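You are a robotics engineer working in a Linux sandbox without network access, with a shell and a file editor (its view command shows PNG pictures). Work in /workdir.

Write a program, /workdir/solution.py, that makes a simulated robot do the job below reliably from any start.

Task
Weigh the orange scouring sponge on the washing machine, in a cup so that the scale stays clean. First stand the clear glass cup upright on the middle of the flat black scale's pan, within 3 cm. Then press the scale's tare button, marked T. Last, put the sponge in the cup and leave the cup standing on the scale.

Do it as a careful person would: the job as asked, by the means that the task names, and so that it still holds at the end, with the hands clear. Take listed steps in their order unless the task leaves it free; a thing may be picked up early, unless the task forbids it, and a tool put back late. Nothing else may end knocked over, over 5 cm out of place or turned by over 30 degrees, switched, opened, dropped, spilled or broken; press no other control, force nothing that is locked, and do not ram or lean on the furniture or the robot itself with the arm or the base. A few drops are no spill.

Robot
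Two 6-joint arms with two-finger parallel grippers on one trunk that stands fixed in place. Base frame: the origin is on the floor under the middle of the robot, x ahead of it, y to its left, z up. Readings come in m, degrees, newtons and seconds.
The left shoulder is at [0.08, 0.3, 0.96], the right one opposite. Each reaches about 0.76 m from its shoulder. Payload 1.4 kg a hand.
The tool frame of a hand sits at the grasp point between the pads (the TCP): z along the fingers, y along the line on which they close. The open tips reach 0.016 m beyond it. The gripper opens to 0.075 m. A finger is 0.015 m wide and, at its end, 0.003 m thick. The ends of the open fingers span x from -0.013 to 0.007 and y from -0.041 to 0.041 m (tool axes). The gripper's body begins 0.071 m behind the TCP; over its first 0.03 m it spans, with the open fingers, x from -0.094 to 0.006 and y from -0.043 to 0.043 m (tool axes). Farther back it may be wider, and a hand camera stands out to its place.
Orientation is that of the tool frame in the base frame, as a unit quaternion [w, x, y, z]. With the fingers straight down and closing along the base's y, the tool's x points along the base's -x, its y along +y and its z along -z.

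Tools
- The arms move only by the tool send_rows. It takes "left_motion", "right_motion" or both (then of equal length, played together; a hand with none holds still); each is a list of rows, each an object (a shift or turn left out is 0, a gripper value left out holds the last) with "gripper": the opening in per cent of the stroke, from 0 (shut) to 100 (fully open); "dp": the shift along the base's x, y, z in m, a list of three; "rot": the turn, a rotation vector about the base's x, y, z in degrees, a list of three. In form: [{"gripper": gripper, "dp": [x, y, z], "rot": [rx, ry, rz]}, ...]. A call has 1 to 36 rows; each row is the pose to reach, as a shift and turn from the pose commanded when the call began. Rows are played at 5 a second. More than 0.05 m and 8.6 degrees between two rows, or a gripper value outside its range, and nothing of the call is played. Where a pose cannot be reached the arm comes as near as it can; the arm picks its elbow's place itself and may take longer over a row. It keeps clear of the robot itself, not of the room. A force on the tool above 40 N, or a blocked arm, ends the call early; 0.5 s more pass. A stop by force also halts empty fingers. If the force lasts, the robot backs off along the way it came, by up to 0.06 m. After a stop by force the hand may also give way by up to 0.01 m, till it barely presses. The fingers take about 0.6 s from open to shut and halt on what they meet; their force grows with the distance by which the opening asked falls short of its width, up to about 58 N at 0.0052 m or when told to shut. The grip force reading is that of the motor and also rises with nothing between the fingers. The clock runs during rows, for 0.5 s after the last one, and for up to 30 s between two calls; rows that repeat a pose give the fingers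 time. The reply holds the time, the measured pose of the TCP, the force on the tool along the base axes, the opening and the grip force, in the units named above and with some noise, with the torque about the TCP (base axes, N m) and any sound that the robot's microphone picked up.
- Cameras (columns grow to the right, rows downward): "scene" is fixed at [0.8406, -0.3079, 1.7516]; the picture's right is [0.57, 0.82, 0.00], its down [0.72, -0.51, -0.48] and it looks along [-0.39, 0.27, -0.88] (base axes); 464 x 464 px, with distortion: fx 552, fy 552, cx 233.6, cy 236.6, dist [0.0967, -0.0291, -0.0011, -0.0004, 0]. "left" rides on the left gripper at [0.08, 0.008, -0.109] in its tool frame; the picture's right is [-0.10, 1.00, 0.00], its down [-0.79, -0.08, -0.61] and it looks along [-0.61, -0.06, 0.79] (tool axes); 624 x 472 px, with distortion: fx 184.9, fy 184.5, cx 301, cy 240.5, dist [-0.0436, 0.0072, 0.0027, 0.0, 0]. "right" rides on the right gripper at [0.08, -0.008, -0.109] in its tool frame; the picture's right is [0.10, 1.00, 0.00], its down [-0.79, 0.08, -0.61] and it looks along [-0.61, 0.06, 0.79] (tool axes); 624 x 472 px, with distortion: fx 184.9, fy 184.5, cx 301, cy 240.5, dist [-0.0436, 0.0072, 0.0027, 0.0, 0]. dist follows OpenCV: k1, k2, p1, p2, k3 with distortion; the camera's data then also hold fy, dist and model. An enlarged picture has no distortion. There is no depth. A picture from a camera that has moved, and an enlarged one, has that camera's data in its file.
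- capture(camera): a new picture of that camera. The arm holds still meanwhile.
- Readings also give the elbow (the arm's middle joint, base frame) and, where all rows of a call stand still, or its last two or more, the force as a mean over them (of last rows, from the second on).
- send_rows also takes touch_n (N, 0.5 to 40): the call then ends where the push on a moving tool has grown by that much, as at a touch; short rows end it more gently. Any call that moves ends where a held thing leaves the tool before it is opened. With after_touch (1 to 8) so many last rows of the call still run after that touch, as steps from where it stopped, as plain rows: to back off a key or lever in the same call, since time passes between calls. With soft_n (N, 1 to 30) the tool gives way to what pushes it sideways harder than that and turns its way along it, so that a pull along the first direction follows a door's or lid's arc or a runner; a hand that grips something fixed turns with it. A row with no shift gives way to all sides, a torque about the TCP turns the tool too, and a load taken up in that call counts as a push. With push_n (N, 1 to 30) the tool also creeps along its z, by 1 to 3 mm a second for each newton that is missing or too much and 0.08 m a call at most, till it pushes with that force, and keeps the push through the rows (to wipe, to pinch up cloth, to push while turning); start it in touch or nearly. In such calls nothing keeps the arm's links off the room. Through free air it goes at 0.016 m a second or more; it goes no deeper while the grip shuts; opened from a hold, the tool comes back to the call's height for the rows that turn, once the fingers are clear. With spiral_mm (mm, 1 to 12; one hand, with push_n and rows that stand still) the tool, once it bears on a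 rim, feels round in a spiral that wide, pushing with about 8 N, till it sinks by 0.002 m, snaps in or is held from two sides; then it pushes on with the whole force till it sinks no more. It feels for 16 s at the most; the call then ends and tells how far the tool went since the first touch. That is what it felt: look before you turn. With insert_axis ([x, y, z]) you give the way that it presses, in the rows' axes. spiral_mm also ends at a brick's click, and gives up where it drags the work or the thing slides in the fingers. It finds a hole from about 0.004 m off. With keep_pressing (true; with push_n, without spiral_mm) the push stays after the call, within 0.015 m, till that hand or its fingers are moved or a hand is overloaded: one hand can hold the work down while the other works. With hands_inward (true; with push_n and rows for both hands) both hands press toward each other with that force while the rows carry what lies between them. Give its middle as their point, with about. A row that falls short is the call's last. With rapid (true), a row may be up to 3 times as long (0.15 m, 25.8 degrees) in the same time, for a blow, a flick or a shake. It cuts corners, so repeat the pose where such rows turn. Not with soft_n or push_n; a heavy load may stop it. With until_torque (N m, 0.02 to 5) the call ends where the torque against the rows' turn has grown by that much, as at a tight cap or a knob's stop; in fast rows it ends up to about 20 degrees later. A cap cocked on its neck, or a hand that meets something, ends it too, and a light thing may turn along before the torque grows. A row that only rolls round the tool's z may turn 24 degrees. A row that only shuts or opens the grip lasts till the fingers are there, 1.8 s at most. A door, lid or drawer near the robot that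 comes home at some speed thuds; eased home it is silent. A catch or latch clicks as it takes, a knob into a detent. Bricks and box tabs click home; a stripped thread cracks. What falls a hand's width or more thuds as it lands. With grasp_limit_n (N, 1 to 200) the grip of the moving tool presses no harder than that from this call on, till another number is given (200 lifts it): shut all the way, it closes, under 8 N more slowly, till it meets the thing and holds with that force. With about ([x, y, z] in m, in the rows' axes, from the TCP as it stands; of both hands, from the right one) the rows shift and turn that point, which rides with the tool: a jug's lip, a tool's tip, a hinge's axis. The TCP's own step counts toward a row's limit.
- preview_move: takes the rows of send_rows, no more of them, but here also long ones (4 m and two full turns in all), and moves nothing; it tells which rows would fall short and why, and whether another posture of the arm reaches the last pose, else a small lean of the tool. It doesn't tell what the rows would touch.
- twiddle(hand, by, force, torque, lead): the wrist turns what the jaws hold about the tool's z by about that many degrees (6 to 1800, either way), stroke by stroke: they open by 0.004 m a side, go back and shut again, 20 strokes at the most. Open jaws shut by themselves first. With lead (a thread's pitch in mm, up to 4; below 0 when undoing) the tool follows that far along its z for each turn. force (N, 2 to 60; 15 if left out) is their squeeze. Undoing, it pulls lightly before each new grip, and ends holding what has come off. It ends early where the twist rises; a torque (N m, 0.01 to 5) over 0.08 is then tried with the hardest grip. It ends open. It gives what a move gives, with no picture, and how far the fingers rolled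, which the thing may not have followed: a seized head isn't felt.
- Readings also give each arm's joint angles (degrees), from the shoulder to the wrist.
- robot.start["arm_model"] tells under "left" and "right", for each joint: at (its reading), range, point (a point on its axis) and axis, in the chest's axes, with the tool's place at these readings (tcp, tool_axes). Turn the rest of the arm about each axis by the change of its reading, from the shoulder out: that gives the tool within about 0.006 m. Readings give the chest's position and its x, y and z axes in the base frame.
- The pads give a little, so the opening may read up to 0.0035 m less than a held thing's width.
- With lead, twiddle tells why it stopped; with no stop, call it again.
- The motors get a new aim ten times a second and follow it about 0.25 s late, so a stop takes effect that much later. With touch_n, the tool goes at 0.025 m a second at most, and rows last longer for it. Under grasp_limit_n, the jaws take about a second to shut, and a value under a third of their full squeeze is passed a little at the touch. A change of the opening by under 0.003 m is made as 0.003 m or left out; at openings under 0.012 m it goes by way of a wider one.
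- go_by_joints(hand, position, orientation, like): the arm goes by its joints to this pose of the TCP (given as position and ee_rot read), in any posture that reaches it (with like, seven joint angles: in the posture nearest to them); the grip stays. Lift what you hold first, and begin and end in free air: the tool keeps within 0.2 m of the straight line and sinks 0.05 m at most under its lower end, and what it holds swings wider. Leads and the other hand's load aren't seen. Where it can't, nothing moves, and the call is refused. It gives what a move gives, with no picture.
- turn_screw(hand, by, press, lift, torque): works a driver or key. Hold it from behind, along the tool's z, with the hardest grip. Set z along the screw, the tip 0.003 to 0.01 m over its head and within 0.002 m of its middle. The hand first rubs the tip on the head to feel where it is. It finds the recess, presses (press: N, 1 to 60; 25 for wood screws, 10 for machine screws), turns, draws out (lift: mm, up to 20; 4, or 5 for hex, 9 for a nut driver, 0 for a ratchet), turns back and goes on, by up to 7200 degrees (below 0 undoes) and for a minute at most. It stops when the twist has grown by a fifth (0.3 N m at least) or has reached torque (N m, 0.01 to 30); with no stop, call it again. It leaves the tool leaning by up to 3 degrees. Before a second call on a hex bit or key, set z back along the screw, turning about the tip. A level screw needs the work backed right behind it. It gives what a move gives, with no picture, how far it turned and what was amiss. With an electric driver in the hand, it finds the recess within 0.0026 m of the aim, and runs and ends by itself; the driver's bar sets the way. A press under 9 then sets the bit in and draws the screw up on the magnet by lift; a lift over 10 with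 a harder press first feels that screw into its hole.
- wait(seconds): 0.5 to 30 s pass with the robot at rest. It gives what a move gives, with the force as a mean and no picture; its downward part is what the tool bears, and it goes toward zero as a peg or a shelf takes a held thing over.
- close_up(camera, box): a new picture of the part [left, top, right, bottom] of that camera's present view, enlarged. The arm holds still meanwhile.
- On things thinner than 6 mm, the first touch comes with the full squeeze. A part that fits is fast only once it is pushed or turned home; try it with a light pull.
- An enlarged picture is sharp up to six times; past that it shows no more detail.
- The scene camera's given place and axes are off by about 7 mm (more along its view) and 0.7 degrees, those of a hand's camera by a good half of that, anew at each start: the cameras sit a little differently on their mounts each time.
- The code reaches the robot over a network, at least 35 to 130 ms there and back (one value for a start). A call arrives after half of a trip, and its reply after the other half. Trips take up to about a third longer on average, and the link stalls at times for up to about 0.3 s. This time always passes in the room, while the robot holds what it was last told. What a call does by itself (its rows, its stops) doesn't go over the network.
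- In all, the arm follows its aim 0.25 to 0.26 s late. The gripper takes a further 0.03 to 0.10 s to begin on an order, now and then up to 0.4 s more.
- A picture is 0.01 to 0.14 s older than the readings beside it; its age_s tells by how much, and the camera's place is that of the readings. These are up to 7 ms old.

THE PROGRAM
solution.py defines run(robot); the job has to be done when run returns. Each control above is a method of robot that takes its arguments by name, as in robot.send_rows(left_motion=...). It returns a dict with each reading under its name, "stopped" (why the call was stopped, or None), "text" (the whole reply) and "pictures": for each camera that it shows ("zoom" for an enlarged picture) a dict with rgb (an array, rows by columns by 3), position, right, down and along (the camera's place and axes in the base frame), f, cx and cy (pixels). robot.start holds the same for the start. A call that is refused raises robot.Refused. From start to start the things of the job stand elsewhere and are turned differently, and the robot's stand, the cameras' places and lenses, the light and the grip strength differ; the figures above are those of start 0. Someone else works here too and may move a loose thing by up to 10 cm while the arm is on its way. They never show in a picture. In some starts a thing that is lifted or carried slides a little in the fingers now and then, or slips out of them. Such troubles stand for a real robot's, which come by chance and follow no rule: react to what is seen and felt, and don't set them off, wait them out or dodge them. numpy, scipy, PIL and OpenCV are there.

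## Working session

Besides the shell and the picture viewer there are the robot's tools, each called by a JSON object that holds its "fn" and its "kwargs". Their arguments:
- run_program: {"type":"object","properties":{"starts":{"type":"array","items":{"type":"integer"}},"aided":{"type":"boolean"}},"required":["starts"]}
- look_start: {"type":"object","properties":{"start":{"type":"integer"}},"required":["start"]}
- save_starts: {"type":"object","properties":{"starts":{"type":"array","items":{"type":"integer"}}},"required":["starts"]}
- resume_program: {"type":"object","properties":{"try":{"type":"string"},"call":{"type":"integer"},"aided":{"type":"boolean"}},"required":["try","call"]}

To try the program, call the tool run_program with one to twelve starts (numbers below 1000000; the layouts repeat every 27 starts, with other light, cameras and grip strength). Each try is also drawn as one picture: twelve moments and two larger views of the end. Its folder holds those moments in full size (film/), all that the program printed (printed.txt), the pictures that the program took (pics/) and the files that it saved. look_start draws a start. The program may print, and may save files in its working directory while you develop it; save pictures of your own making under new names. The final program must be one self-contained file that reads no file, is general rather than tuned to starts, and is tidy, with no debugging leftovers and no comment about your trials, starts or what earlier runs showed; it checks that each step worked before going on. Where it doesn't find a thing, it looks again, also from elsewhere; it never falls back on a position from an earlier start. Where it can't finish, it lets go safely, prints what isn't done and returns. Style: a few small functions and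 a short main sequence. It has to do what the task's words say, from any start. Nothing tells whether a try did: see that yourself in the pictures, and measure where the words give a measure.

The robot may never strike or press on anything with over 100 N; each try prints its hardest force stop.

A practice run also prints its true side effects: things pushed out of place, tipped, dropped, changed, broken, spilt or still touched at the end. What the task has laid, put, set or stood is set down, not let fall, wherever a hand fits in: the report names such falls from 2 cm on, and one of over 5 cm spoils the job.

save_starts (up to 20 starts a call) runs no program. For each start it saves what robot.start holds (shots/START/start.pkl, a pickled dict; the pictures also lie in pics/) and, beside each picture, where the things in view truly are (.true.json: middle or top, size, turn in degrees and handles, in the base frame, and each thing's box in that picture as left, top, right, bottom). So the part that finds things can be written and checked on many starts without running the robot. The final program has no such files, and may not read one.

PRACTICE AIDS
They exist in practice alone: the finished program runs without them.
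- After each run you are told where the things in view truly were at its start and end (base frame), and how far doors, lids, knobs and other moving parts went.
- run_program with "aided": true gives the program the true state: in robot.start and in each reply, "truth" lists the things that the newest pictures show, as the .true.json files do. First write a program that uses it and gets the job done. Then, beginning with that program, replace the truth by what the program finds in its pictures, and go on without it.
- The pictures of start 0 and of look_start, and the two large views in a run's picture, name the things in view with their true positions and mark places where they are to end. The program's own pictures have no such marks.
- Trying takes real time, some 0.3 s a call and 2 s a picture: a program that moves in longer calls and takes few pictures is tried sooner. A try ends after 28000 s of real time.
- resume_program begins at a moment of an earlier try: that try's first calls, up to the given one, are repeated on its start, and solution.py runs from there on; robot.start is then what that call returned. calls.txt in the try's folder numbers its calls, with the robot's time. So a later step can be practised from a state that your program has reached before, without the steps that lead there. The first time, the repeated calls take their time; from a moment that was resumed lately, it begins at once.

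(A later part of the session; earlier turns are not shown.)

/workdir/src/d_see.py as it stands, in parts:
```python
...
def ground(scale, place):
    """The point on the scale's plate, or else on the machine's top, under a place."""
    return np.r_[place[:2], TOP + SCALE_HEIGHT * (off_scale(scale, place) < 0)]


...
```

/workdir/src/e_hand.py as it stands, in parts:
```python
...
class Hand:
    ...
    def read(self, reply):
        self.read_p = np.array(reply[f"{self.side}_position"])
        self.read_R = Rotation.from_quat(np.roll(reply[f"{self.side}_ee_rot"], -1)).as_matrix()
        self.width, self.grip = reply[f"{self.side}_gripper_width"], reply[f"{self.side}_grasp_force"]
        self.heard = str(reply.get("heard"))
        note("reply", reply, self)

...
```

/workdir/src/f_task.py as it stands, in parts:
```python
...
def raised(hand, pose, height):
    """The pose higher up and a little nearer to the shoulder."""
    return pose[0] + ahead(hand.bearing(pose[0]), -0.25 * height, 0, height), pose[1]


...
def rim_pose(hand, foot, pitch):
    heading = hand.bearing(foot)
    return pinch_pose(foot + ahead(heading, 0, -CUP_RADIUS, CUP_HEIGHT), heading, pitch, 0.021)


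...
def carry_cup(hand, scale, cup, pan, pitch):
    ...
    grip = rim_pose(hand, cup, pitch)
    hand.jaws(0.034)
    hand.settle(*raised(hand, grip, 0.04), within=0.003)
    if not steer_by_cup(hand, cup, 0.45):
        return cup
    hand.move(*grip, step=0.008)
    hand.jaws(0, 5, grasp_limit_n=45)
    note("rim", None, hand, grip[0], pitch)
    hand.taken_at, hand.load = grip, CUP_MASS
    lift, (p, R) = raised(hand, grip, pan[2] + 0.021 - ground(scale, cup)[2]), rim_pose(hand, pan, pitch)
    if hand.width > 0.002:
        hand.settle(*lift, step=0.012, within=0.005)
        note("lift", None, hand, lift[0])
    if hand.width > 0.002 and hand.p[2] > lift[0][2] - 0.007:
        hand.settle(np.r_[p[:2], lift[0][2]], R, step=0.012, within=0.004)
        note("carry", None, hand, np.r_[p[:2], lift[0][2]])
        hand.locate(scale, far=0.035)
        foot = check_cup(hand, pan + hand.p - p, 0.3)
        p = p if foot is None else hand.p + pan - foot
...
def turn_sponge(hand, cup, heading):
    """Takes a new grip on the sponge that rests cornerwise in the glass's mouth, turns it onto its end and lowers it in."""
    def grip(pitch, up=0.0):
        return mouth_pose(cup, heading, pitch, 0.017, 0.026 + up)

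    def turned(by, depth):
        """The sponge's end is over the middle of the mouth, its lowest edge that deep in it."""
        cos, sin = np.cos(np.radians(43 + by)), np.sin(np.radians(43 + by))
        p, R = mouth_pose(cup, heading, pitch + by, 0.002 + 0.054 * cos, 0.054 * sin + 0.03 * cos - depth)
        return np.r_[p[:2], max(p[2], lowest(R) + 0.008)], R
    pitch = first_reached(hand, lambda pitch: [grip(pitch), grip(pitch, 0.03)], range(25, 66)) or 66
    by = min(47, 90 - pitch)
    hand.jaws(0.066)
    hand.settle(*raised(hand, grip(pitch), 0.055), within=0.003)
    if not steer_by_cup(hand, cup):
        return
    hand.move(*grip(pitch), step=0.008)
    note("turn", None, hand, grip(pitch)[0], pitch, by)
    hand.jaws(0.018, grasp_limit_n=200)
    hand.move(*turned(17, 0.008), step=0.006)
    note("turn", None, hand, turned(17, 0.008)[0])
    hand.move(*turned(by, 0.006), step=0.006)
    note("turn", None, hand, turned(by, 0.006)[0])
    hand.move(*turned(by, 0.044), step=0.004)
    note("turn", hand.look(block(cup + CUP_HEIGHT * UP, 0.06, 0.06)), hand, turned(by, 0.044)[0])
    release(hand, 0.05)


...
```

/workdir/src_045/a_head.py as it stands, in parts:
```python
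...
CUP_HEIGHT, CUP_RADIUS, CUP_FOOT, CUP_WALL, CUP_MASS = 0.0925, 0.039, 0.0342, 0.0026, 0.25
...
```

{"fn": "run_program", "kwargs": {"starts": [212,213,214,215,216,217,221,225], "aided": true}}

```text
start 212: the program ran to its end; ended at 153 s after 98 calls; force stops 0; side effects: none; picture: runs/051_start212/film.png
truly, at the start (base frame, m): tumbler middle [0.505, 0.481, 0.896], turned -126.0 degrees; kitchen scale pan top [0.528, 0.27, 0.868], turned -90.0 degrees; kitchen scale tare button middle [0.424, 0.215, 0.869], slid to -0.0 (shut 0.0, open 0.002); scouring sponge middle [0.534, 0.123, 0.884]; tumbler top [0.505, 0.481, 0.862], turned -126.0 degrees; washing machine programme dial middle [0.349, 0.255, 0.768], turned to 0.0 degrees (shut 0.0, open 300.0); kitchen scale middle [0.51, 0.27, 0.859], turned -90.0 degrees; detergent drawer middle [0.407, 0.453, 0.767], slid to -0.0 (shut 0.0, open 0.13); soap basket middle [0.535, 0.122, 0.88], turned -78.0 degrees; washing machine start button middle [0.353, 0.005, 0.776], slid to -0.0 (shut 0.0, open 0.004); hand soap bottle middle [0.58, 0.022, 0.922], turned -90.0 degrees; hand soap pump middle [0.58, 0.004, 1.025], slid to -0.0 (shut 0.0, open 0.013); washing machine door middle [0.346, 0.254, 0.455], turned to -0.0 degrees (shut 0.0, open 92.0); washing powder box middle [0.667, 0.028, 0.956], turned -90.0 degrees
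truly, at the end (base frame, m): tumbler middle [0.527, 0.267, 0.914], turned -149.0 degrees; kitchen scale pan top [0.528, 0.27, 0.868], turned -90.0 degrees; kitchen scale tare button middle [0.424, 0.215, 0.869], slid to -0.0 (shut 0.0, open 0.002); scouring sponge middle [0.527, 0.267, 0.92]; tumbler top [0.527, 0.267, 0.88], turned -149.0 degrees; washing machine programme dial middle [0.349, 0.255, 0.768], turned to 0.0 degrees (shut 0.0, open 300.0); kitchen scale middle [0.51, 0.27, 0.859], turned -90.0 degrees; detergent drawer middle [0.407, 0.453, 0.767], slid to -0.0 (shut 0.0, open 0.13); soap basket middle [0.535, 0.122, 0.88], turned -78.0 degrees; washing machine start button middle [0.353, 0.005, 0.776], slid to -0.0 (shut 0.0, open 0.004); hand soap bottle middle [0.58, 0.022, 0.922], turned -90.0 degrees; hand soap pump middle [0.58, 0.004, 1.025], slid to -0.0 (shut 0.0, open 0.013)
truly, parts that move: kitchen scale tare button slides from 0 (shut) to 2 (open) mm: -0 at the start, -0 to 2 on the way, -0 at the end; washing machine programme dial turns from 0 (shut) to 300 (open) degrees: 0 at the start, 0 to 0 on the way, 0 at the end; detergent drawer slides from 0 (shut) to 130 (open) mm: -0 at the start, -0 to -0 on the way, -0 at the end; washing machine start button slides from 0 (shut) to 4 (open) mm: -0 at the start, -0 to -0 on the way, -0 at the end; hand soap pump slides from 0 (shut) to 13 (open) mm: -0 at the start, -0 to -0 on the way, -0 at the end; washing machine door turns from 0 (shut) to 92 (open) degrees: -0 at the start, -0 to -0 on the way, -0 at the end
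Done: the sponge is in the glass on the tared scale.

start 213: the program ran to its end; ended at 148 s after 102 calls; force stops 0; side effects: none; picture: runs/051_start213/film.png
truly, at the start (base frame, m): tumbler middle [0.689, -0.019, 0.896], turned -133.0 degrees; kitchen scale pan top [0.6, -0.147, 0.868], turned -135.0 degrees; kitchen scale tare button middle [0.487, -0.112, 0.869], slid to -0.0 (shut 0.0, open 0.002); scouring sponge middle [0.5, -0.255, 0.884]; tumbler top [0.689, -0.019, 0.862], turned -133.0 degrees; washing machine start button middle [0.288, -0.211, 0.776], slid to -0.0 (shut 0.0, open 0.004); hand soap bottle middle [0.461, -0.359, 0.922], turned -135.0 degrees; soap basket middle [0.5, -0.257, 0.88], turned -123.0 degrees; hand soap pump middle [0.448, -0.372, 1.025], slid to -0.0 (shut 0.0, open 0.013); washing powder box middle [0.527, -0.416, 0.956], turned -135.0 degrees; kitchen scale middle [0.587, -0.134, 0.859], turned -135.0 degrees; washing machine programme dial middle [0.463, -0.031, 0.768], turned to 0.0 degrees (shut 0.0, open 300.0); rag box middle [0.693, -0.46, 0.951], turned -135.0 degrees; detergent drawer middle [0.644, 0.068, 0.767], slid to -0.0 (shut 0.0, open 0.13)
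truly, at the end (base frame, m): tumbler middle [0.604, -0.149, 0.914], turned -145.0 degrees; kitchen scale pan top [0.6, -0.147, 0.868], turned -135.0 degrees; kitchen scale tare button middle [0.487, -0.112, 0.869], slid to -0.0 (shut 0.0, open 0.002); scouring sponge middle [0.603, -0.149, 0.923]; tumbler top [0.604, -0.149, 0.88], turned -145.0 degrees; hand soap pump middle [0.448, -0.372, 1.025], slid to -0.0 (shut 0.0, open 0.013); hand soap bottle middle [0.461, -0.359, 0.922], turned -135.0 degrees; washing machine start button middle [0.288, -0.211, 0.776], slid to -0.0 (shut 0.0, open 0.004); soap basket middle [0.5, -0.257, 0.88], turned -123.0 degrees; washing powder box middle [0.527, -0.416, 0.956], turned -135.0 degrees; kitchen scale middle [0.587, -0.134, 0.859], turned -135.0 degrees; washing machine programme dial middle [0.463, -0.031, 0.768], turned to 0.0 degrees (shut 0.0, open 300.0)
truly, parts that move: kitchen scale tare button slides from 0 (shut) to 2 (open) mm: -0 at the start, -0 to 2 on the way, -0 at the end; washing machine start button slides from 0 (shut) to 4 (open) mm: -0 at the start, -0 to -0 on the way, -0 at the end; hand soap pump slides from 0 (shut) to 13 (open) mm: -0 at the start, -0 to -0 on the way, -0 at the end; washing machine programme dial turns from 0 (shut) to 300 (open) degrees: 0 at the start, 0 to 0 on the way, 0 at the end; detergent drawer slides from 0 (shut) to 130 (open) mm: -0 at the start, -0 to -0 on the way, -0 at the end; washing machine door turns from 0 (shut) to 92 (open) degrees: -0 at the start, -0 to -0 on the way, -0 at the end
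Done: the sponge is in the glass on the tared scale.

start 214: the program ran to its end; ended at 210 s after 149 calls; force stops 0; side effects: none; picture: runs/051_start214/film.png
truly, at the start (base frame, m): tumbler middle [0.708, 0.021, 0.896], turned -53.0 degrees; kitchen scale pan top [0.6, -0.147, 0.868], turned -135.0 degrees; kitchen scale tare button middle [0.487, -0.112, 0.869], slid to -0.0 (shut 0.0, open 0.002); scouring sponge middle [0.5, -0.255, 0.884]; tumbler top [0.708, 0.021, 0.862], turned -53.0 degrees; washing machine start button middle [0.288, -0.211, 0.776], slid to -0.0 (shut 0.0, open 0.004); hand soap bottle middle [0.461, -0.359, 0.922], turned -135.0 degrees; soap basket middle [0.5, -0.257, 0.88], turned -123.0 degrees; hand soap pump middle [0.448, -0.372, 1.025], slid to -0.0 (shut 0.0, open 0.013); washing powder box middle [0.527, -0.416, 0.956], turned -135.0 degrees; kitchen scale middle [0.587, -0.134, 0.859], turned -135.0 degrees; washing machine programme dial middle [0.463, -0.031, 0.768], turned to 0.0 degrees (shut 0.0, open 300.0); rag box middle [0.693, -0.46, 0.951], turned -135.0 degrees; detergent drawer middle [0.644, 0.068, 0.767], slid to -0.0 (shut 0.0, open 0.13)
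truly, at the end (base frame, m): tumbler middle [0.605, -0.149, 0.914], turned -71.0 degrees; kitchen scale pan top [0.6, -0.147, 0.868], turned -135.0 degrees; kitchen scale tare button middle [0.487, -0.112, 0.869], slid to -0.0 (shut 0.0, open 0.002); scouring sponge middle [0.605, -0.149, 0.922]; tumbler top [0.605, -0.149, 0.88], turned -71.0 degrees; hand soap pump middle [0.448, -0.372, 1.025], slid to -0.0 (shut 0.0, open 0.013); hand soap bottle middle [0.461, -0.359, 0.922], turned -135.0 degrees; washing machine start button middle [0.288, -0.211, 0.776], slid to -0.0 (shut 0.0, open 0.004); soap basket middle [0.5, -0.257, 0.88], turned -123.0 degrees; washing powder box middle [0.527, -0.416, 0.956], turned -135.0 degrees; kitchen scale middle [0.587, -0.134, 0.859], turned -135.0 degrees; washing machine programme dial middle [0.463, -0.031, 0.768], turned to 0.0 degrees (shut 0.0, open 300.0)
truly, parts that move: kitchen scale tare button slides from 0 (shut) to 2 (open) mm: -0 at the start, -0 to 1.9 on the way, -0 at the end; washing machine start button slides from 0 (shut) to 4 (open) mm: -0 at the start, -0 to -0 on the way, -0 at the end; hand soap pump slides from 0 (shut) to 13 (open) mm: -0 at the start, -0 to -0 on the way, -0 at the end; washing machine programme dial turns from 0 (shut) to 300 (open) degrees: 0 at the start, 0 to 0 on the way, 0 at the end; detergent drawer slides from 0 (shut) to 130 (open) mm: -0 at the start, -0 to -0 on the way, -0 at the end; washing machine door turns from 0 (shut) to 92 (open) degrees: -0 at the start, -0 to -0 on the way, -0 at the end
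Done: the sponge is in the glass on the tared scale.

start 215: the program ran to its end; ended at 184 s after 121 calls; force stops 0; side effects: none; picture: runs/051_start215/film.png
truly, at the start (base frame, m): tumbler middle [0.78, -0.04, 0.896], turned 105.0 degrees; kitchen scale pan top [0.6, -0.147, 0.868], turned -135.0 degrees; kitchen scale tare button middle [0.487, -0.112, 0.869], slid to -0.0 (shut 0.0, open 0.002); scouring sponge middle [0.5, -0.255, 0.884]; tumbler top [0.78, -0.04, 0.862], turned 105.0 degrees; hand soap bottle middle [0.461, -0.359, 0.922], turned -135.0 degrees; soap basket middle [0.5, -0.257, 0.88], turned -123.0 degrees; hand soap pump middle [0.448, -0.372, 1.025], slid to -0.0 (shut 0.0, open 0.013); washing powder box middle [0.527, -0.416, 0.956], turned -135.0 degrees; kitchen scale middle [0.587, -0.134, 0.859], turned -135.0 degrees; washing machine programme dial middle [0.463, -0.031, 0.768], turned to 0.0 degrees (shut 0.0, open 300.0); rag box middle [0.693, -0.46, 0.951], turned -135.0 degrees; detergent drawer middle [0.644, 0.068, 0.767], slid to -0.0 (shut 0.0, open 0.13)
truly, at the end (base frame, m): tumbler middle [0.607, -0.145, 0.914], turned 107.0 degrees; kitchen scale pan top [0.599, -0.147, 0.868], turned -135.0 degrees; kitchen scale tare button middle [0.487, -0.113, 0.869], slid to -0.0 (shut 0.0, open 0.002); scouring sponge middle [0.607, -0.145, 0.922]; tumbler top [0.607, -0.145, 0.88], turned 107.0 degrees; hand soap pump middle [0.448, -0.372, 1.025], slid to -0.0 (shut 0.0, open 0.013); hand soap bottle middle [0.461, -0.359, 0.922], turned -135.0 degrees; washing machine start button middle [0.288, -0.211, 0.776], slid to -0.0 (shut 0.0, open 0.004); soap basket middle [0.5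, -0.257, 0.88], turned -123.0 degrees; washing powder box middle [0.527, -0.416, 0.956], turned -135.0 degrees; kitchen scale middle [0.587, -0.134, 0.859], turned -135.0 degrees; washing machine programme dial middle [0.463, -0.031, 0.768], turned to 0.0 degrees (shut 0.0, open 300.0)
truly, parts that move: kitchen scale tare button slides from 0 (shut) to 2 (open) mm: -0 at the start, -0 to 2 on the way, -0 at the end; hand soap pump slides from 0 (shut) to 13 (open) mm: -0 at the start, -0 to -0 on the way, -0 at the end; washing machine programme dial turns from 0 (shut) to 300 (open) degrees: 0 at the start, 0 to 0 on the way, 0 at the end; detergent drawer slides from 0 (shut) to 130 (open) mm: -0 at the start, -0 to -0 on the way, -0 at the end; washing machine door turns from 0 (shut) to 92 (open) degrees: -0 at the start, -0 to -0 on the way, -0 at the end; washing machine start button slides from 0 (shut) to 4 (open) mm: -0 at the start, -0 to -0 on the way, -0 at the end
Done: the sponge is in the glass on the tared scale.

start 216: the program ran to its end; ended at 314 s after 220 calls; force stops 0; side effects: none; picture: runs/051_start216/film.png
truly, at the start (base frame, m): tumbler middle [0.768, -0.049, 0.896], turned -52.0 degrees; kitchen scale pan top [0.6, -0.147, 0.868], turned -135.0 degrees; kitchen scale tare button middle [0.487, -0.112, 0.869], slid to -0.0 (shut 0.0, open 0.002); scouring sponge middle [0.5, -0.255, 0.884]; tumbler top [0.768, -0.049, 0.862], turned -52.0 degrees; hand soap bottle middle [0.461, -0.359, 0.922], turned -135.0 degrees; soap basket middle [0.5, -0.257, 0.88], turned -123.0 degrees; hand soap pump middle [0.448, -0.372, 1.025], slid to -0.0 (shut 0.0, open 0.013); washing powder box middle [0.527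, -0.416, 0.956], turned -135.0 degrees; kitchen scale middle [0.587, -0.134, 0.859], turned -135.0 degrees; washing machine programme dial middle [0.463, -0.031, 0.768], turned to 0.0 degrees (shut 0.0, open 300.0); rag box middle [0.693, -0.46, 0.951], turned -135.0 degrees; detergent drawer middle [0.644, 0.068, 0.767], slid to -0.0 (shut 0.0, open 0.13)
truly, at the end (base frame, m): tumbler middle [0.601, -0.147, 0.914], turned -75.0 degrees; kitchen scale pan top [0.6, -0.147, 0.868], turned -135.0 degrees; kitchen scale tare button middle [0.487, -0.112, 0.869], slid to -0.0 (shut 0.0, open 0.002); scouring sponge middle [0.601, -0.147, 0.921]; tumbler top [0.601, -0.147, 0.88], turned -75.0 degrees; hand soap pump middle [0.448, -0.372, 1.025], slid to -0.0 (shut 0.0, open 0.013); hand soap bottle middle [0.461, -0.359, 0.922], turned -135.0 degrees; washing machine start button middle [0.288, -0.211, 0.776], slid to -0.0 (shut 0.0, open 0.004); soap basket middle [0.5, -0.257, 0.88], turned -123.0 degrees; washing powder box middle [0.527, -0.416, 0.956], turned -135.0 degrees; kitchen scale middle [0.587, -0.134, 0.859], turned -135.0 degrees; washing machine programme dial middle [0.463, -0.031, 0.768], turned to 0.0 degrees (shut 0.0, open 300.0)
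truly, parts that move: kitchen scale tare button slides from 0 (shut) to 2 (open) mm: -0 at the start, -0 to 1.6 on the way, -0 at the end; hand soap pump slides from 0 (shut) to 13 (open) mm: -0 at the start, -0 to -0 on the way, -0 at the end; washing machine programme dial turns from 0 (shut) to 300 (open) degrees: 0 at the start, 0 to 0 on the way, 0 at the end; detergent drawer slides from 0 (shut) to 130 (open) mm: -0 at the start, -0 to -0 on the way, -0 at the end; washing machine door turns from 0 (shut) to 92 (open) degrees: -0 at the start, -0 to -0 on the way, -0 at the end; washing machine start button slides from 0 (shut) to 4 (open) mm: -0 at the start, -0 to -0 on the way, -0 at the end
Done: the sponge is in the glass on the tared scale.

start 217: the program ran to its end; ended at 241 s after 153 calls; force stops 0; side effects: none; picture: runs/051_start217/film.png
truly, at the start (base frame, m): tumbler middle [0.722, 0.351, 0.896], turned 111.0 degrees; kitchen scale pan top [0.678, 0.17, 0.868], turned -90.0 degrees; kitchen scale tare button middle [0.574, 0.115, 0.869], slid to -0.0 (shut 0.0, open 0.002); scouring sponge middle [0.684, 0.023, 0.884]; tumbler top [0.722, 0.351, 0.862], turned 111.0 degrees; detergent drawer middle [0.557, 0.353, 0.767], slid to -0.0 (shut 0.0, open 0.13); washing machine programme dial middle [0.499, 0.155, 0.768], turned to 0.0 degrees (shut 0.0, open 300.0); washing machine start button middle [0.503, -0.095, 0.776], slid to -0.0 (shut 0.0, open 0.004); kitchen scale middle [0.66, 0.17, 0.859], turned -90.0 degrees; soap basket middle [0.685, 0.022, 0.88], turned -78.0 degrees; hand soap bottle middle [0.73, -0.078, 0.922], turned -90.0 degrees; hand soap pump middle [0.73, -0.096, 1.025], slid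 to -0.0 (shut 0.0, open 0.013)
truly, at the end (base frame, m): tumbler middle [0.684, 0.169, 0.914], turned 93.0 degrees; kitchen scale pan top [0.678, 0.17, 0.868], turned -90.0 degrees; kitchen scale tare button middle [0.574, 0.115, 0.869], slid to -0.0 (shut 0.0, open 0.002); scouring sponge middle [0.684, 0.167, 0.922]; tumbler top [0.684, 0.169, 0.88], turned 93.0 degrees; washing machine programme dial middle [0.499, 0.155, 0.768], turned to 0.0 degrees (shut 0.0, open 300.0); washing machine start button middle [0.503, -0.095, 0.776], slid to -0.0 (shut 0.0, open 0.004); detergent drawer middle [0.557, 0.353, 0.767], slid to -0.0 (shut 0.0, open 0.13)
truly, parts that move: kitchen scale tare button slides from 0 (shut) to 2 (open) mm: -0 at the start, -0 to 2 on the way, -0 at the end; detergent drawer slides from 0 (shut) to 130 (open) mm: -0 at the start, -0 to -0 on the way, -0 at the end; washing machine programme dial turns from 0 (shut) to 300 (open) degrees: 0 at the start, 0 to 0 on the way, 0 at the end; washing machine start button slides from 0 (shut) to 4 (open) mm: -0 at the start, -0 to -0 on the way, -0 at the end; hand soap pump slides from 0 (shut) to 13 (open) mm: -0 at the start, -0 to -0 on the way, -0 at the end; washing machine door turns from 0 (shut) to 92 (open) degrees: -0 at the start, -0 to -0 on the way, -0 at the end
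Done: the sponge is in the glass on the tared scale.

start 221: the program ran to its end; ended at 198 s after 126 calls; force stops 0; side effects: none; picture: runs/051_start221/film.png
truly, at the start (base frame, m): tumbler middle [0.686, 0.04, 0.896], turned 69.0 degrees; kitchen scale pan top [0.6, -0.147, 0.868], turned -135.0 degrees; kitchen scale tare button middle [0.487, -0.112, 0.869], slid to -0.0 (shut 0.0, open 0.002); scouring sponge middle [0.5, -0.255, 0.884]; tumbler top [0.686, 0.04, 0.862], turned 69.0 degrees; washing machine start button middle [0.288, -0.211, 0.776], slid to -0.0 (shut 0.0, open 0.004); hand soap bottle middle [0.461, -0.359, 0.922], turned -135.0 degrees; soap basket middle [0.5, -0.257, 0.88], turned -123.0 degrees; hand soap pump middle [0.448, -0.372, 1.025], slid to -0.0 (shut 0.0, open 0.013); washing powder box middle [0.527, -0.416, 0.956], turned -135.0 degrees; kitchen scale middle [0.587, -0.134, 0.859], turned -135.0 degrees; washing machine programme dial middle [0.463, -0.031, 0.768], turned to 0.0 degrees (shut 0.0, open 300.0); rag box middle [0.693, -0.46, 0.951], turned -135.0 degrees; detergent drawer middle [0.644, 0.068, 0.767], slid to -0.0 (shut 0.0, open 0.13)
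truly, at the end (base frame, m): tumbler middle [0.602, -0.148, 0.914], turned 51.0 degrees; kitchen scale pan top [0.6, -0.147, 0.868], turned -135.0 degrees; kitchen scale tare button middle [0.487, -0.112, 0.869], slid to -0.0 (shut 0.0, open 0.002); scouring sponge middle [0.601, -0.148, 0.922]; tumbler top [0.602, -0.148, 0.88], turned 51.0 degrees; hand soap pump middle [0.448, -0.372, 1.025], slid to -0.0 (shut 0.0, open 0.013); hand soap bottle middle [0.461, -0.359, 0.922], turned -135.0 degrees; washing machine start button middle [0.288, -0.211, 0.776], slid to -0.0 (shut 0.0, open 0.004); soap basket middle [0.5, -0.257, 0.88], turned -123.0 degrees; washing powder box middle [0.527, -0.416, 0.956], turned -135.0 degrees; kitchen scale middle [0.587, -0.134, 0.859], turned -135.0 degrees; washing machine programme dial middle [0.463, -0.031, 0.768], turned to 0.0 degrees (shut 0.0, open 300.0)
truly, parts that move: kitchen scale tare button slides from 0 (shut) to 2 (open) mm: -0 at the start, -0 to 2 on the way, -0 at the end; washing machine start button slides from 0 (shut) to 4 (open) mm: -0 at the start, -0 to -0 on the way, -0 at the end; hand soap pump slides from 0 (shut) to 13 (open) mm: -0 at the start, -0 to -0 on the way, -0 at the end; washing machine programme dial turns from 0 (shut) to 300 (open) degrees: 0 at the start, 0 to 0 on the way, 0 at the end; detergent drawer slides from 0 (shut) to 130 (open) mm: -0 at the start, -0 to -0 on the way, -0 at the end; washing machine door turns from 0 (shut) to 92 (open) degrees: -0 at the start, -0 to -0 on the way, -0 at the end
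Done: the sponge is in the glass on the tared scale.

start 225: the program ran to its end; ended at 180 s after 121 calls; force stops 0; side effects: none; picture: runs/051_start225/film.png
truly, at the start (base frame, m): tumbler middle [0.701, 0.006, 0.896], turned -50.0 degrees; kitchen scale pan top [0.6, -0.147, 0.868], turned -135.0 degrees; kitchen scale tare button middle [0.487, -0.112, 0.869], slid to -0.0 (shut 0.0, open 0.002); scouring sponge middle [0.5, -0.255, 0.884]; tumbler top [0.701, 0.006, 0.862], turned -50.0 degrees; hand soap bottle middle [0.461, -0.359, 0.922], turned -135.0 degrees; soap basket middle [0.5, -0.257, 0.88], turned -123.0 degrees; hand soap pump middle [0.448, -0.372, 1.025], slid to -0.0 (shut 0.0, open 0.013); washing powder box middle [0.527, -0.416, 0.956], turned -135.0 degrees; kitchen scale middle [0.587, -0.134, 0.859], turned -135.0 degrees; washing machine programme dial middle [0.463, -0.031, 0.768], turned to 0.0 degrees (shut 0.0, open 300.0); rag box middle [0.693, -0.46, 0.951], turned -135.0 degrees; detergent drawer middle [0.644, 0.068, 0.767], slid to -0.0 (shut 0.0, open 0.13)
truly, at the end (base frame, m): tumbler middle [0.614, -0.156, 0.914], turned -76.0 degrees; kitchen scale pan top [0.6, -0.147, 0.868], turned -135.0 degrees; kitchen scale tare button middle [0.487, -0.112, 0.869], slid to -0.0 (shut 0.0, open 0.002); scouring sponge middle [0.613, -0.155, 0.921]; tumbler top [0.614, -0.156, 0.88], turned -76.0 degrees; hand soap pump middle [0.448, -0.372, 1.025], slid to -0.0 (shut 0.0, open 0.013); hand soap bottle middle [0.461, -0.359, 0.922], turned -135.0 degrees; washing powder box middle [0.527, -0.416, 0.956], turned -135.0 degrees; soap basket middle [0.501, -0.257, 0.88], turned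 -123.0 degrees; washing machine start button middle [0.288, -0.211, 0.776], slid to -0.0 (shut 0.0, open 0.004); kitchen scale middle [0.587, -0.134, 0.859], turned -135.0 degrees; rag box middle [0.693, -0.46, 0.951], turned -135.0 degrees; washing machine programme dial middle [0.463, -0.031, 0.768], turned to 0.0 degrees (shut 0.0, open 300.0); large basin middle [0.682, -0.451, 1.213], turned -135.0 degrees
truly, parts that move: kitchen scale tare button slides from 0 (shut) to 2 (open) mm: -0 at the start, -0 to 2 on the way, -0 at the end; hand soap pump slides from 0 (shut) to 13 (open) mm: -0 at the start, -0 to -0 on the way, -0 at the end; washing machine programme dial turns from 0 (shut) to 300 (open) degrees: 0 at the start, 0 to 0 on the way, 0 at the end; detergent drawer slides from 0 (shut) to 130 (open) mm: -0 at the start, -0 to -0 on the way, -0 at the end; washing machine start button slides from 0 (shut) to 4 (open) mm: -0 at the start, -0 to -0 on the way, -0 at the end; washing machine door turns from 0 (shut) to 92 (open) degrees: -0 at the start, -0 to -0 on the way, -0 at the end
Done: the sponge is in the glass on the tared scale.
```

```bash
cd /workdir; python3 dev/sum.py 051; python3 - <<'E'
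import glob,re
for f in sorted(glob.glob('runs/051*/notes.txt')):
    L=open(f).read().splitlines()
    for i,l in enumerate(L):
        if l.startswith('carry'):
            rim=[x for x in L[:i] if x.startswith('rim')][-1]; lift=[x for x in L[:i] if x.startswith('lift')][-1]
            j=L.index(rim); cz=[x for x in L[:j] if x.startswith('cup H')][-3].split()
            c=[x for x in L[i:] if x.startswith('cup H')][0].split()
            if len(c)<9: continue
            z=int(c[5].split(',')[2])-int(c[7].split(',')[2])-868
            print(f.split('/')[1],'pitch',rim.split()[2],'rimoff',rim.split()[4],'cupz',cz[5].split(',')[2],'liftoff',lift.split()[3],'carryoff',l.split()[3],'true clearance',z,'tilt',c[-1], 'fit',c[2],c[7])
E
```

```text
start212 cups rim25w5 carry [click] press fill0.0/0.0 sgrip i(1,1,12) fill0.29/0.13 t(3,0,12) t(18,-3,34) t(3,0,29) t(2,0,-15) fill0.36/0.0
start213 cups c.25 c.11 cups rim67w9 carry c.34 [click] press fill0.0/0.0 sS0.58/0.99 [left18] sgrip i(-1,0,13) fill0.2/0.12 t(3,0,12) [left20] t(17,-4,36) t(0,0,28) t(-1,0,-8) fill0.34/0.0
start214 cups c.27 c.27 c.27 c.18 c.3 c.19 cups c.47 c.38 c.39 drag c.46 c.4 c.4 drag drag2 drag rim56w10 carry c.37 [click] press fill0.0/0.0 [left19] sgrip i(0,1,11) fill0.2/0.15 t(2,0,12) [left20] t(16,-5,35) t(0,-1,23) t(-1,0,-8) fill0.35/0.0
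start215 cups c.44 drag drag2 drag rim63w11 carry c.46 [click] press fill0.0/0.0 sgrip i(2,0,11) fill0.21/0.14 t(3,0,12) t(20,0,32) t(6,3,23) t(2,5,-10) fill0.32/0.0
start216 cups c.42 c.46 drag c.44 c.45 drag c.43 c.34 drag c.42 c.47 c.35 c.39 drag c.43 c.45 drag c.42 c.47 c.36 c.39 drag c.43 c.36 c.4 c.44 c.47 c.46 c.45 drag drag2 drag rim63w5 carry c.44 [click] press fill0.0/0.0 [left19] sgrip i(1,-1,12) fill0.2/0.13 t(3,-2,12) t(17,-6,37) t(1,-1,29) t(0,-1,-5) fill0.33/0.0
start217 cups rim56w6 carry c.46 rim55w8 carry c.33 [click] press fill0.0/0.0 sgrip i(-6,2,22) fill0.22/0.21 t(0,1,13) t(8,1,40) t(-4,4,45) t(-2,5,21) fill0.2/0.2 t(4,0,12) t(11,0,40) t(2,1,46) t(3,3,20) fill0.14/0.16 t(6,-2,14) t(14,-1,46) t(1,3,50) t(1,3,21) fill0.34/0.0
start221 cups c.46 drag drag2 drag rim55w7 carry c.44 [click] press fill0.0/0.0 sS0.54/0.99 sgrip i(-1,0,12) fill0.2/0.13 t(3,-1,12) t(17,-4,32) t(2,-1,22) t(1,0,-7) fill0.35/0.0
start225 cups c.1 cups c.35 rim66w10 carry L.56 c.28 rim36w5 carry [click] press fill0.0/0.0 sS0.4/0.94 sgrip i(2,1,12) fill0.2/0.15 t(3,-1,12) t(22,-9,36) t(5,-6,25) t(2,-4,-4) fill0.34/0.0
051_start212 pitch 25.0 rimoff -1,0,-4 cupz 851 liftoff 1,-1,-3 carryoff 1,-2,-3 true clearance 21 tilt 1 fit 0.58 -12,23,2
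051_start213 pitch 67.0 rimoff 1,1,6 cupz 852 liftoff 0,-2,-2 carryoff 0,-1,-3 true clearance 15 tilt 5 fit 0.34 10,-11,1
051_start214 pitch 56.0 rimoff -1,2,-1 cupz 855 liftoff -3,-2,3 carryoff -1,0,-2 true clearance 24 tilt 3 fit 0.37 2,-13,1
051_start215 pitch 63.0 rimoff -3,2,1 cupz 854 liftoff -3,-2,3 carryoff 1,-1,-2 true clearance 22 tilt 3 fit 0.46 8,-2,1
051_start216 pitch 63.0 rimoff 2,3,10 cupz 854 liftoff 1,0,0 carryoff 0,1,0 true clearance 11 tilt 1 fit 0.44 -5,8,1
051_start217 pitch 56.0 rimoff 0,0,3 cupz 853 liftoff -1,-1,2 carryoff 0,-2,1 true clearance 20 tilt 4 fit 0.46 -11,-5,0
051_start217 pitch 55.0 rimoff 0,2,0 cupz 872 liftoff -1,-1,3 carryoff 1,1,3 true clearance 26 tilt 4 fit 0.33 3,3,2
051_start221 pitch 55.0 rimoff 0,1,1 cupz 852 liftoff 0,-1,-3 carryoff 0,-1,-1 true clearance 17 tilt 2 fit 0.44 7,3,0
051_start225 pitch 66.0 rimoff 1,1,4 cupz 868 liftoff 0,-1,1 carryoff 2,0,1 true clearance 29 tilt 11 fit 0.28 -53,33,7
051_start225 pitch 36.0 rimoff -1,2,3 cupz 871 liftoff 0,-3,1 carryoff 0,-1,-3 true clearance 15 tilt 3 fit 0.58 -50,33,0
```

```bash
cd /workdir && python3 - <<'E'
def rep(p,a,b):
    s=open(p).read(); assert a in s,(p,a); open(p,'w').write(s.replace(a,b))
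rep('src/f_task.py','''    hand.taken_at, hand.load = grip, CUP_MASS
    lift, (p, R) = raised(hand, grip, pan[2] + 0.021 - ground(scale, cup)[2]), rim_pose(hand, pan, pitch)
''','''    grip = hand.p, grip[1]
    hand.taken_at, hand.load = grip, CUP_MASS
    lift, (p, R) = raised(hand, grip, pan[2] + 0.02 - ground(scale, cup)[2]), rim_pose(hand, pan, pitch)
''')
rep('src/f_task.py','by = min(47, 90 - pitch)','by = min(47, max(38, 90 - pitch))')
E
bash mk.sh dbg
```

```text
1007 solution.py
```

{"fn": "run_program", "kwargs": {"starts": [28,55,217], "aided": true}}

```text
start 28: the program ran to its end; ended at 99 s after 97 calls; force stops 0; side effects: none; picture: runs/052_start28/film.png
truly, at the start (base frame, m): tumbler middle [0.722, 0.351, 0.896], turned 111.0 degrees; kitchen scale pan top [0.678, 0.17, 0.868], turned -90.0 degrees; kitchen scale tare button middle [0.574, 0.115, 0.869], slid to -0.0 (shut 0.0, open 0.002); scouring sponge middle [0.684, 0.023, 0.884]; tumbler top [0.722, 0.351, 0.862], turned 111.0 degrees; detergent drawer middle [0.557, 0.353, 0.767], slid to -0.0 (shut 0.0, open 0.13); washing machine programme dial middle [0.499, 0.155, 0.768], turned to 0.0 degrees (shut 0.0, open 300.0); washing machine start button middle [0.503, -0.095, 0.776], slid to -0.0 (shut 0.0, open 0.004); kitchen scale middle [0.66, 0.17, 0.859], turned -90.0 degrees; soap basket middle [0.685, 0.022, 0.88], turned -78.0 degrees; hand soap bottle middle [0.73, -0.078, 0.922], turned -90.0 degrees; hand soap pump middle [0.73, -0.096, 1.025], slid to -0.0 (shut 0.0, open 0.013)
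truly, at the end (base frame, m): tumbler middle [0.71, 0.29, 0.904], turned 99.0 degrees; kitchen scale pan top [0.678, 0.17, 0.868], turned -90.0 degrees; kitchen scale tare button middle [0.574, 0.115, 0.869], slid to -0.0 (shut 0.0, open 0.002); scouring sponge middle [0.684, 0.023, 0.884]; tumbler top [0.71, 0.279, 0.872], turned 99.0 degrees; washing machine programme dial middle [0.499, 0.155, 0.768], turned to 0.0 degrees (shut 0.0, open 300.0); washing machine start button middle [0.503, -0.095, 0.776], slid to -0.0 (shut 0.0, open 0.004); detergent drawer middle [0.557, 0.353, 0.767], slid to -0.0 (shut 0.0, open 0.13)
truly, parts that move: kitchen scale tare button slides from 0 (shut) to 2 (open) mm: -0 at the start, -0 to -0 on the way, -0 at the end; detergent drawer slides from 0 (shut) to 130 (open) mm: -0 at the start, -0 to -0 on the way, -0 at the end; washing machine programme dial turns from 0 (shut) to 300 (open) degrees: 0 at the start, 0 to 0 on the way, 0 at the end; washing machine start button slides from 0 (shut) to 4 (open) mm: -0 at the start, -0 to -0 on the way, -0 at the end; hand soap pump slides from 0 (shut) to 13 (open) mm: -0 at the start, -0 to -0 on the way, -0 at the end
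Not done: stand the glass on the scale, press tare, put the sponge in the glass (the glass is not to be seen standing upright).

start 55: the program ran to its end; ended at 264 s after 176 calls; force stops 0; side effects: none; picture: runs/052_start55/film.png
truly, at the start (base frame, m): tumbler middle [0.722, 0.351, 0.896], turned 111.0 degrees; kitchen scale pan top [0.678, 0.17, 0.868], turned -90.0 degrees; kitchen scale tare button middle [0.574, 0.115, 0.869], slid to -0.0 (shut 0.0, open 0.002); scouring sponge middle [0.684, 0.023, 0.884]; tumbler top [0.722, 0.351, 0.862], turned 111.0 degrees; detergent drawer middle [0.557, 0.353, 0.767], slid to -0.0 (shut 0.0, open 0.13); washing machine programme dial middle [0.499, 0.155, 0.768], turned to 0.0 degrees (shut 0.0, open 300.0); washing machine start button middle [0.503, -0.095, 0.776], slid to -0.0 (shut 0.0, open 0.004); kitchen scale middle [0.66, 0.17, 0.859], turned -90.0 degrees; soap basket middle [0.685, 0.022, 0.88], turned -78.0 degrees; hand soap bottle middle [0.73, -0.078, 0.922], turned -90.0 degrees; hand soap pump middle [0.73, -0.096, 1.025], slid to -0.0 (shut 0.0, open 0.013)
truly, at the end (base frame, m): tumbler middle [0.676, 0.171, 0.914], turned 94.0 degrees; kitchen scale pan top [0.678, 0.17, 0.868], turned -90.0 degrees; kitchen scale tare button middle [0.574, 0.115, 0.869], slid to -0.0 (shut 0.0, open 0.002); scouring sponge middle [0.675, 0.17, 0.92]; tumbler top [0.676, 0.171, 0.88], turned 94.0 degrees; washing machine programme dial middle [0.499, 0.155, 0.768], turned to 0.0 degrees (shut 0.0, open 300.0); washing machine start button middle [0.503, -0.095, 0.776], slid to -0.0 (shut 0.0, open 0.004); detergent drawer middle [0.557, 0.353, 0.767], slid to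 -0.0 (shut 0.0, open 0.13)
truly, parts that move: kitchen scale tare button slides from 0 (shut) to 2 (open) mm: -0 at the start, -0 to 1.8 on the way, -0 at the end; detergent drawer slides from 0 (shut) to 130 (open) mm: -0 at the start, -0 to -0 on the way, -0 at the end; washing machine programme dial turns from 0 (shut) to 300 (open) degrees: 0 at the start, 0 to 0 on the way, 0 at the end; washing machine start button slides from 0 (shut) to 4 (open) mm: -0 at the start, -0 to -0 on the way, -0 at the end; hand soap pump slides from 0 (shut) to 13 (open) mm: -0 at the start, -0 to -0 on the way, -0 at the end; washing machine door turns from 0 (shut) to 92 (open) degrees: -0 at the start, -0 to -0 on the way, -0 at the end
Done: the sponge is in the glass on the tared scale.

start 217: the program ran to its end; ended at 320 s after 202 calls; force stops 0; side effects: none; picture: runs/052_start217/film.png
truly, at the start (base frame, m): tumbler middle [0.722, 0.351, 0.896], turned 111.0 degrees; kitchen scale pan top [0.678, 0.17, 0.868], turned -90.0 degrees; kitchen scale tare button middle [0.574, 0.115, 0.869], slid to -0.0 (shut 0.0, open 0.002); scouring sponge middle [0.684, 0.023, 0.884]; tumbler top [0.722, 0.351, 0.862], turned 111.0 degrees; detergent drawer middle [0.557, 0.353, 0.767], slid to -0.0 (shut 0.0, open 0.13); washing machine programme dial middle [0.499, 0.155, 0.768], turned to 0.0 degrees (shut 0.0, open 300.0); washing machine start button middle [0.503, -0.095, 0.776], slid to -0.0 (shut 0.0, open 0.004); kitchen scale middle [0.66, 0.17, 0.859], turned -90.0 degrees; soap basket middle [0.685, 0.022, 0.88], turned -78.0 degrees; hand soap bottle middle [0.73, -0.078, 0.922], turned -90.0 degrees; hand soap pump middle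 [0.73, -0.096, 1.025], slid to -0.0 (shut 0.0, open 0.013)
truly, at the end (base frame, m): tumbler middle [0.684, 0.167, 0.914], turned 84.0 degrees; kitchen scale pan top [0.678, 0.17, 0.868], turned -90.0 degrees; kitchen scale tare button middle [0.574, 0.115, 0.869], slid to -0.0 (shut 0.0, open 0.002); scouring sponge middle [0.684, 0.164, 0.924]; tumbler top [0.684, 0.167, 0.88], turned 84.0 degrees; washing machine programme dial middle [0.499, 0.155, 0.768], turned to 0.0 degrees (shut 0.0, open 300.0); washing machine start button middle [0.503, -0.095, 0.776], slid to -0.0 (shut 0.0, open 0.004); detergent drawer middle [0.557, 0.353, 0.767], slid to -0.0 (shut 0.0, open 0.13)
truly, parts that move: kitchen scale tare button slides from 0 (shut) to 2 (open) mm: -0 at the start, -0 to 2 on the way, -0 at the end; detergent drawer slides from 0 (shut) to 130 (open) mm: -0 at the start, -0 to -0 on the way, -0 at the end; washing machine programme dial turns from 0 (shut) to 300 (open) degrees: 0 at the start, 0 to 0 on the way, 0 at the end; washing machine start button slides from 0 (shut) to 4 (open) mm: -0 at the start, -0 to -0 on the way, -0 at the end; hand soap pump slides from 0 (shut) to 13 (open) mm: -0 at the start, -0 to -0 on the way, -0 at the end; washing machine door turns from 0 (shut) to 92 (open) degrees: -0 at the start, -0 to -0 on the way, -0 at the end
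Done: the sponge is in the glass on the tared scale.
```

```bash
cd /workdir && python3 dev/sum.py 052; grep -E -B1 -A3 '^rim' runs/052_start28/notes.txt | cut -c1-130;  grep -E '^(turn|fill)' runs/052_start217/notes.txt | cut -c1-130; grep -E '^(turn|fill)' runs/052_start55/notes.txt | cut -c1-130
```

```text
start28 M.69 cups rim55w8 [left0] carry c.13 c.19 cups c.27 c.27 c.26 c.25 c.28 c.2 cups c.2 c.19 c.34 c.18 c.14 c.18 cups c.18 c.15 c.19 c.23 c.1 c.22 cups c.21 c.21 c.34 c.17 c.16 c.16 cups c.14 c.18 c.19 c.12 c.14 c.13 cups c.2 c.21 c.33 c.18 c.18 c.16 cups c.23 c.17 c.19 c.24 c.19 c.19
start55 cups rim55w6 carry L.59 c.44 rim55w6 carry c.39 [click] press fill0.0/0.0 sS0.72/1.0 [left18] sgrip i(-7,4,24) fill0.25/0.22 t(-2,0,13) t(5,2,41) t(-12,4,42) t(-11,4,28) fill0.21/0.18 t(2,-1,12) t(8,0,43) t(-8,2,44) t(-9,2,30) fill0.16/0.16 t(4,0,13) t(9,0,43) t(-7,5,43) t(-7,4,30) fill0.15/0.16 t(5,0,14) t(14,-2,41) t(-4,2,46) t(-5,3,26) fill0.44/0.0
start217 cups c.19 c.1 cups c.44 c.44 c.38 c.38 c.34 c.41 drag drag drag2 drag c.21 cups rim61w9 carry c.38 [click] press fill0.0/0.0 sgrip i(-7,4,26) fill0.23/0.21 t(0,-1,14) t(8,0,47) t(-9,4,45) t(-9,4,33) fill0.17/0.17 t(5,0,13) t(15,0,39) t(0,4,45) t(0,4,27) fill0.15/0.17 t(7,-2,14) t(14,-2,45) t(-5,4,42) t(-5,4,32) fill0.18/0.23 t(6,-5,16) t(13,0,46) t(-6,5,49) t(-6,5,32) fill0.35/0.0
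cup H 0.71 152.0 at 714,357,856 err -8,6,6 tilt 0
rim H 55.0 off 0,0,-2 w 8 g 42.1 F [ 7. -1.  2.] L 0
lift H off 0,-2,0 w 8 g 41.2 F [ 8.  1. -0.] L 287
   ! 40.1 stopped in row 9 (left hand): the held thing left the tool; the comman None w 0
carry H off 32,97,29 w 0 g 45.5 F [-0.  0. -0.] L 287
fill H 0.0 0.0 | sp 31,-140,-76 top -46 cup 683,166,914 0
fill H 0.23 0.21 | sp 0,-1,14 top 57 cup 684,167,914 0
turn H 61.0 38.0 off -2,-3,-7 w 66 g 0.1 F [ 5.  0. -0.] L 0 | sp 0,-1,14 top 57 cup 684,167,914 0
turn H off -1,0,-2 w 19 g 13.1 F [-6.  2. -1.] L 0 | sp 8,0,47 top 93 cup 684,167,914 0
turn H off 0,0,-6 w 19 g 13.0 F [-1.  0. -2.] L 0 | sp -9,4,45 top 87 cup 684,167,914 0
turn H off -2,0,-3 w 19 g 13.4 F [ 1. -0. -1.] L 0 | sp -9,4,33 top 75 cup 684,167,914 0
fill H 0.17 0.17 | sp 5,0,13 top 59 cup 684,167,914 0
turn H 60.0 38.0 off 0,0,2 w 66 g 0.1 F [-16.   2.  -5.] L 38 | sp 5,0,13 top 59 cup 684,167,914 0
turn H off 1,-1,0 w 18 g 8.7 F [-0.  0. -0.] L 38 | sp 15,0,39 top 84 cup 684,167,914 0
turn H off 0,0,2 w 18 g 9.1 F [-2.  1. -1.] L 38 | sp 0,4,45 top 84 cup 684,167,914 0
turn H off -1,0,0 w 18 g 9.0 F [-2.  0. -2.] L 38 | sp 0,4,27 top 66 cup 684,167,914 0
fill H 0.15 0.17 | sp 7,-1,15 top 61 cup 684,167,914 0
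turn H 60.0 38.0 off -1,0,-5 w 66 g 0.1 F [-10.   2.  -4.] L 0 | sp 7,-2,14 top 61 cup 684,167,914 0
turn H off -2,-1,-5 w 20 g 13.0 F [-4.  2. -2.] L 0 | sp 14,-2,45 top 87 cup 684,167,914 0
turn H off -1,-1,-11 w 20 g 12.6 F [-0.  0. -5.] L 0 | sp -5,4,42 top 80 cup 684,167,914 0
turn H off -1,0,-5 w 20 g 12.2 F [-4.  1. -2.] L 0 | sp -5,4,32 top 70 cup 684,167,914 0
fill H 0.18 0.23 | sp 6,-5,16 top 61 cup 684,167,914 0
turn H 60.0 38.0 off -1,-1,-3 w 66 g 0.1 F [ 7. -1.  1.] L 0 | sp 6,-5,16 top 61 cup 684,167,914 0
turn H off -1,0,-4 w 20 g 13.3 F [-4.  0. -2.] L 0 | sp 13,0,46 top 85 cup 684,167,914 0
turn H off -1,-1,-4 w 20 g 13.2 F [-2.  0.  1.] L 0 | sp -6,5,49 top 89 cup 684,167,914 0
turn H off -2,1,-5 w 20 g 13.6 F [ 1.  0. -1.] L 0 | sp -6,5,32 top 72 cup 684,167,914 0
fill H 0.35 0.0 | sp 1,-3,-36 top -1 cup 684,167,914 0
fill H 0.0 0.0 | sp 36,-144,-76 top -46 cup 675,171,914 0
fill H 0.25 0.22 | sp -2,0,13 top 56 cup 676,171,914 0
turn H 57.0 38.0 off -1,0,-2 w 66 g 0.1 F [-8.  1. -3.] L 0 | sp -2,0,13 top 56 cup 676,171,914 0
turn H off -1,0,-5 w 20 g 10.5 F [0. 1. 1.] L 0 | sp 5,2,41 top 87 cup 676,171,914 0
turn H off 0,-1,-4 w 20 g 10.9 F [-3.  0. -1.] L 0 | sp -12,4,42 top 85 cup 676,171,914 0
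turn H off -1,-1,2 w 20 g 10.2 F [-1. -0. -2.] L 0 | sp -11,4,28 top 71 cup 676,171,914 0
fill H 0.21 0.18 | sp 2,-1,12 top 57 cup 676,171,914 0
turn H 57.0 38.0 off -1,-2,-3 w 66 g 0.0 F [-7.  0. -2.] L 0 | sp 2,-1,12 top 57 cup 676,171,914 0
turn H off 0,0,-4 w 19 g 11.6 F [ 0. -0.  1.] L 0 | sp 8,0,43 top 88 cup 676,171,914 0
turn H off 0,-2,-5 w 19 g 12.1 F [ 0. -0. -1.] L 0 | sp -8,2,44 top 84 cup 676,171,914 0
turn H off -1,0,2 w 19 g 11.9 F [ 1. -1. -0.] L 0 | sp -9,2,30 top 69 cup 676,171,914 0
fill H 0.16 0.16 | sp 4,0,13 top 59 cup 676,171,914 0
turn H 57.0 38.0 off -1,-1,-4 w 66 g 0.0 F [-15.   2.  -6.] L -5 | sp 4,0,13 top 59 cup 676,171,914 0
turn H off -1,0,-4 w 20 g 11.4 F [ 2. -1.  1.] L -5 | sp 9,0,43 top 87 cup 676,171,914 0
turn H off 0,2,-6 w 20 g 10.7 F [-0. -1. -2.] L -5 | sp -7,5,43 top 80 cup 676,171,914 0
turn H off -1,0,1 w 20 g 11.1 F [ 3. -1.  1.] L -5 | sp -7,4,30 top 67 cup 676,171,914 0
fill H 0.15 0.16 | sp 5,0,14 top 60 cup 676,171,914 0
turn H 57.0 38.0 off 0,-1,1 w 66 g 0.1 F [-4. -0. -0.] L 0 | sp 5,0,14 top 60 cup 676,171,914 0
turn H off 0,-1,-5 w 19 g 10.9 F [-2.  0. -2.] L 0 | sp 14,-2,41 top 85 cup 676,171,914 0
turn H off 0,0,-4 w 19 g 10.9 F [-2. -0. -1.] L 0 | sp -4,2,46 top 82 cup 676,171,914 0
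turn H off -2,1,-2 w 19 g 11.0 F [ 0. -0.  1.] L 0 | sp -5,3,26 top 62 cup 676,171,914 0
fill H 0.44 0.0 | sp -1,-1,-40 top -5 cup 676,171,914 0
```

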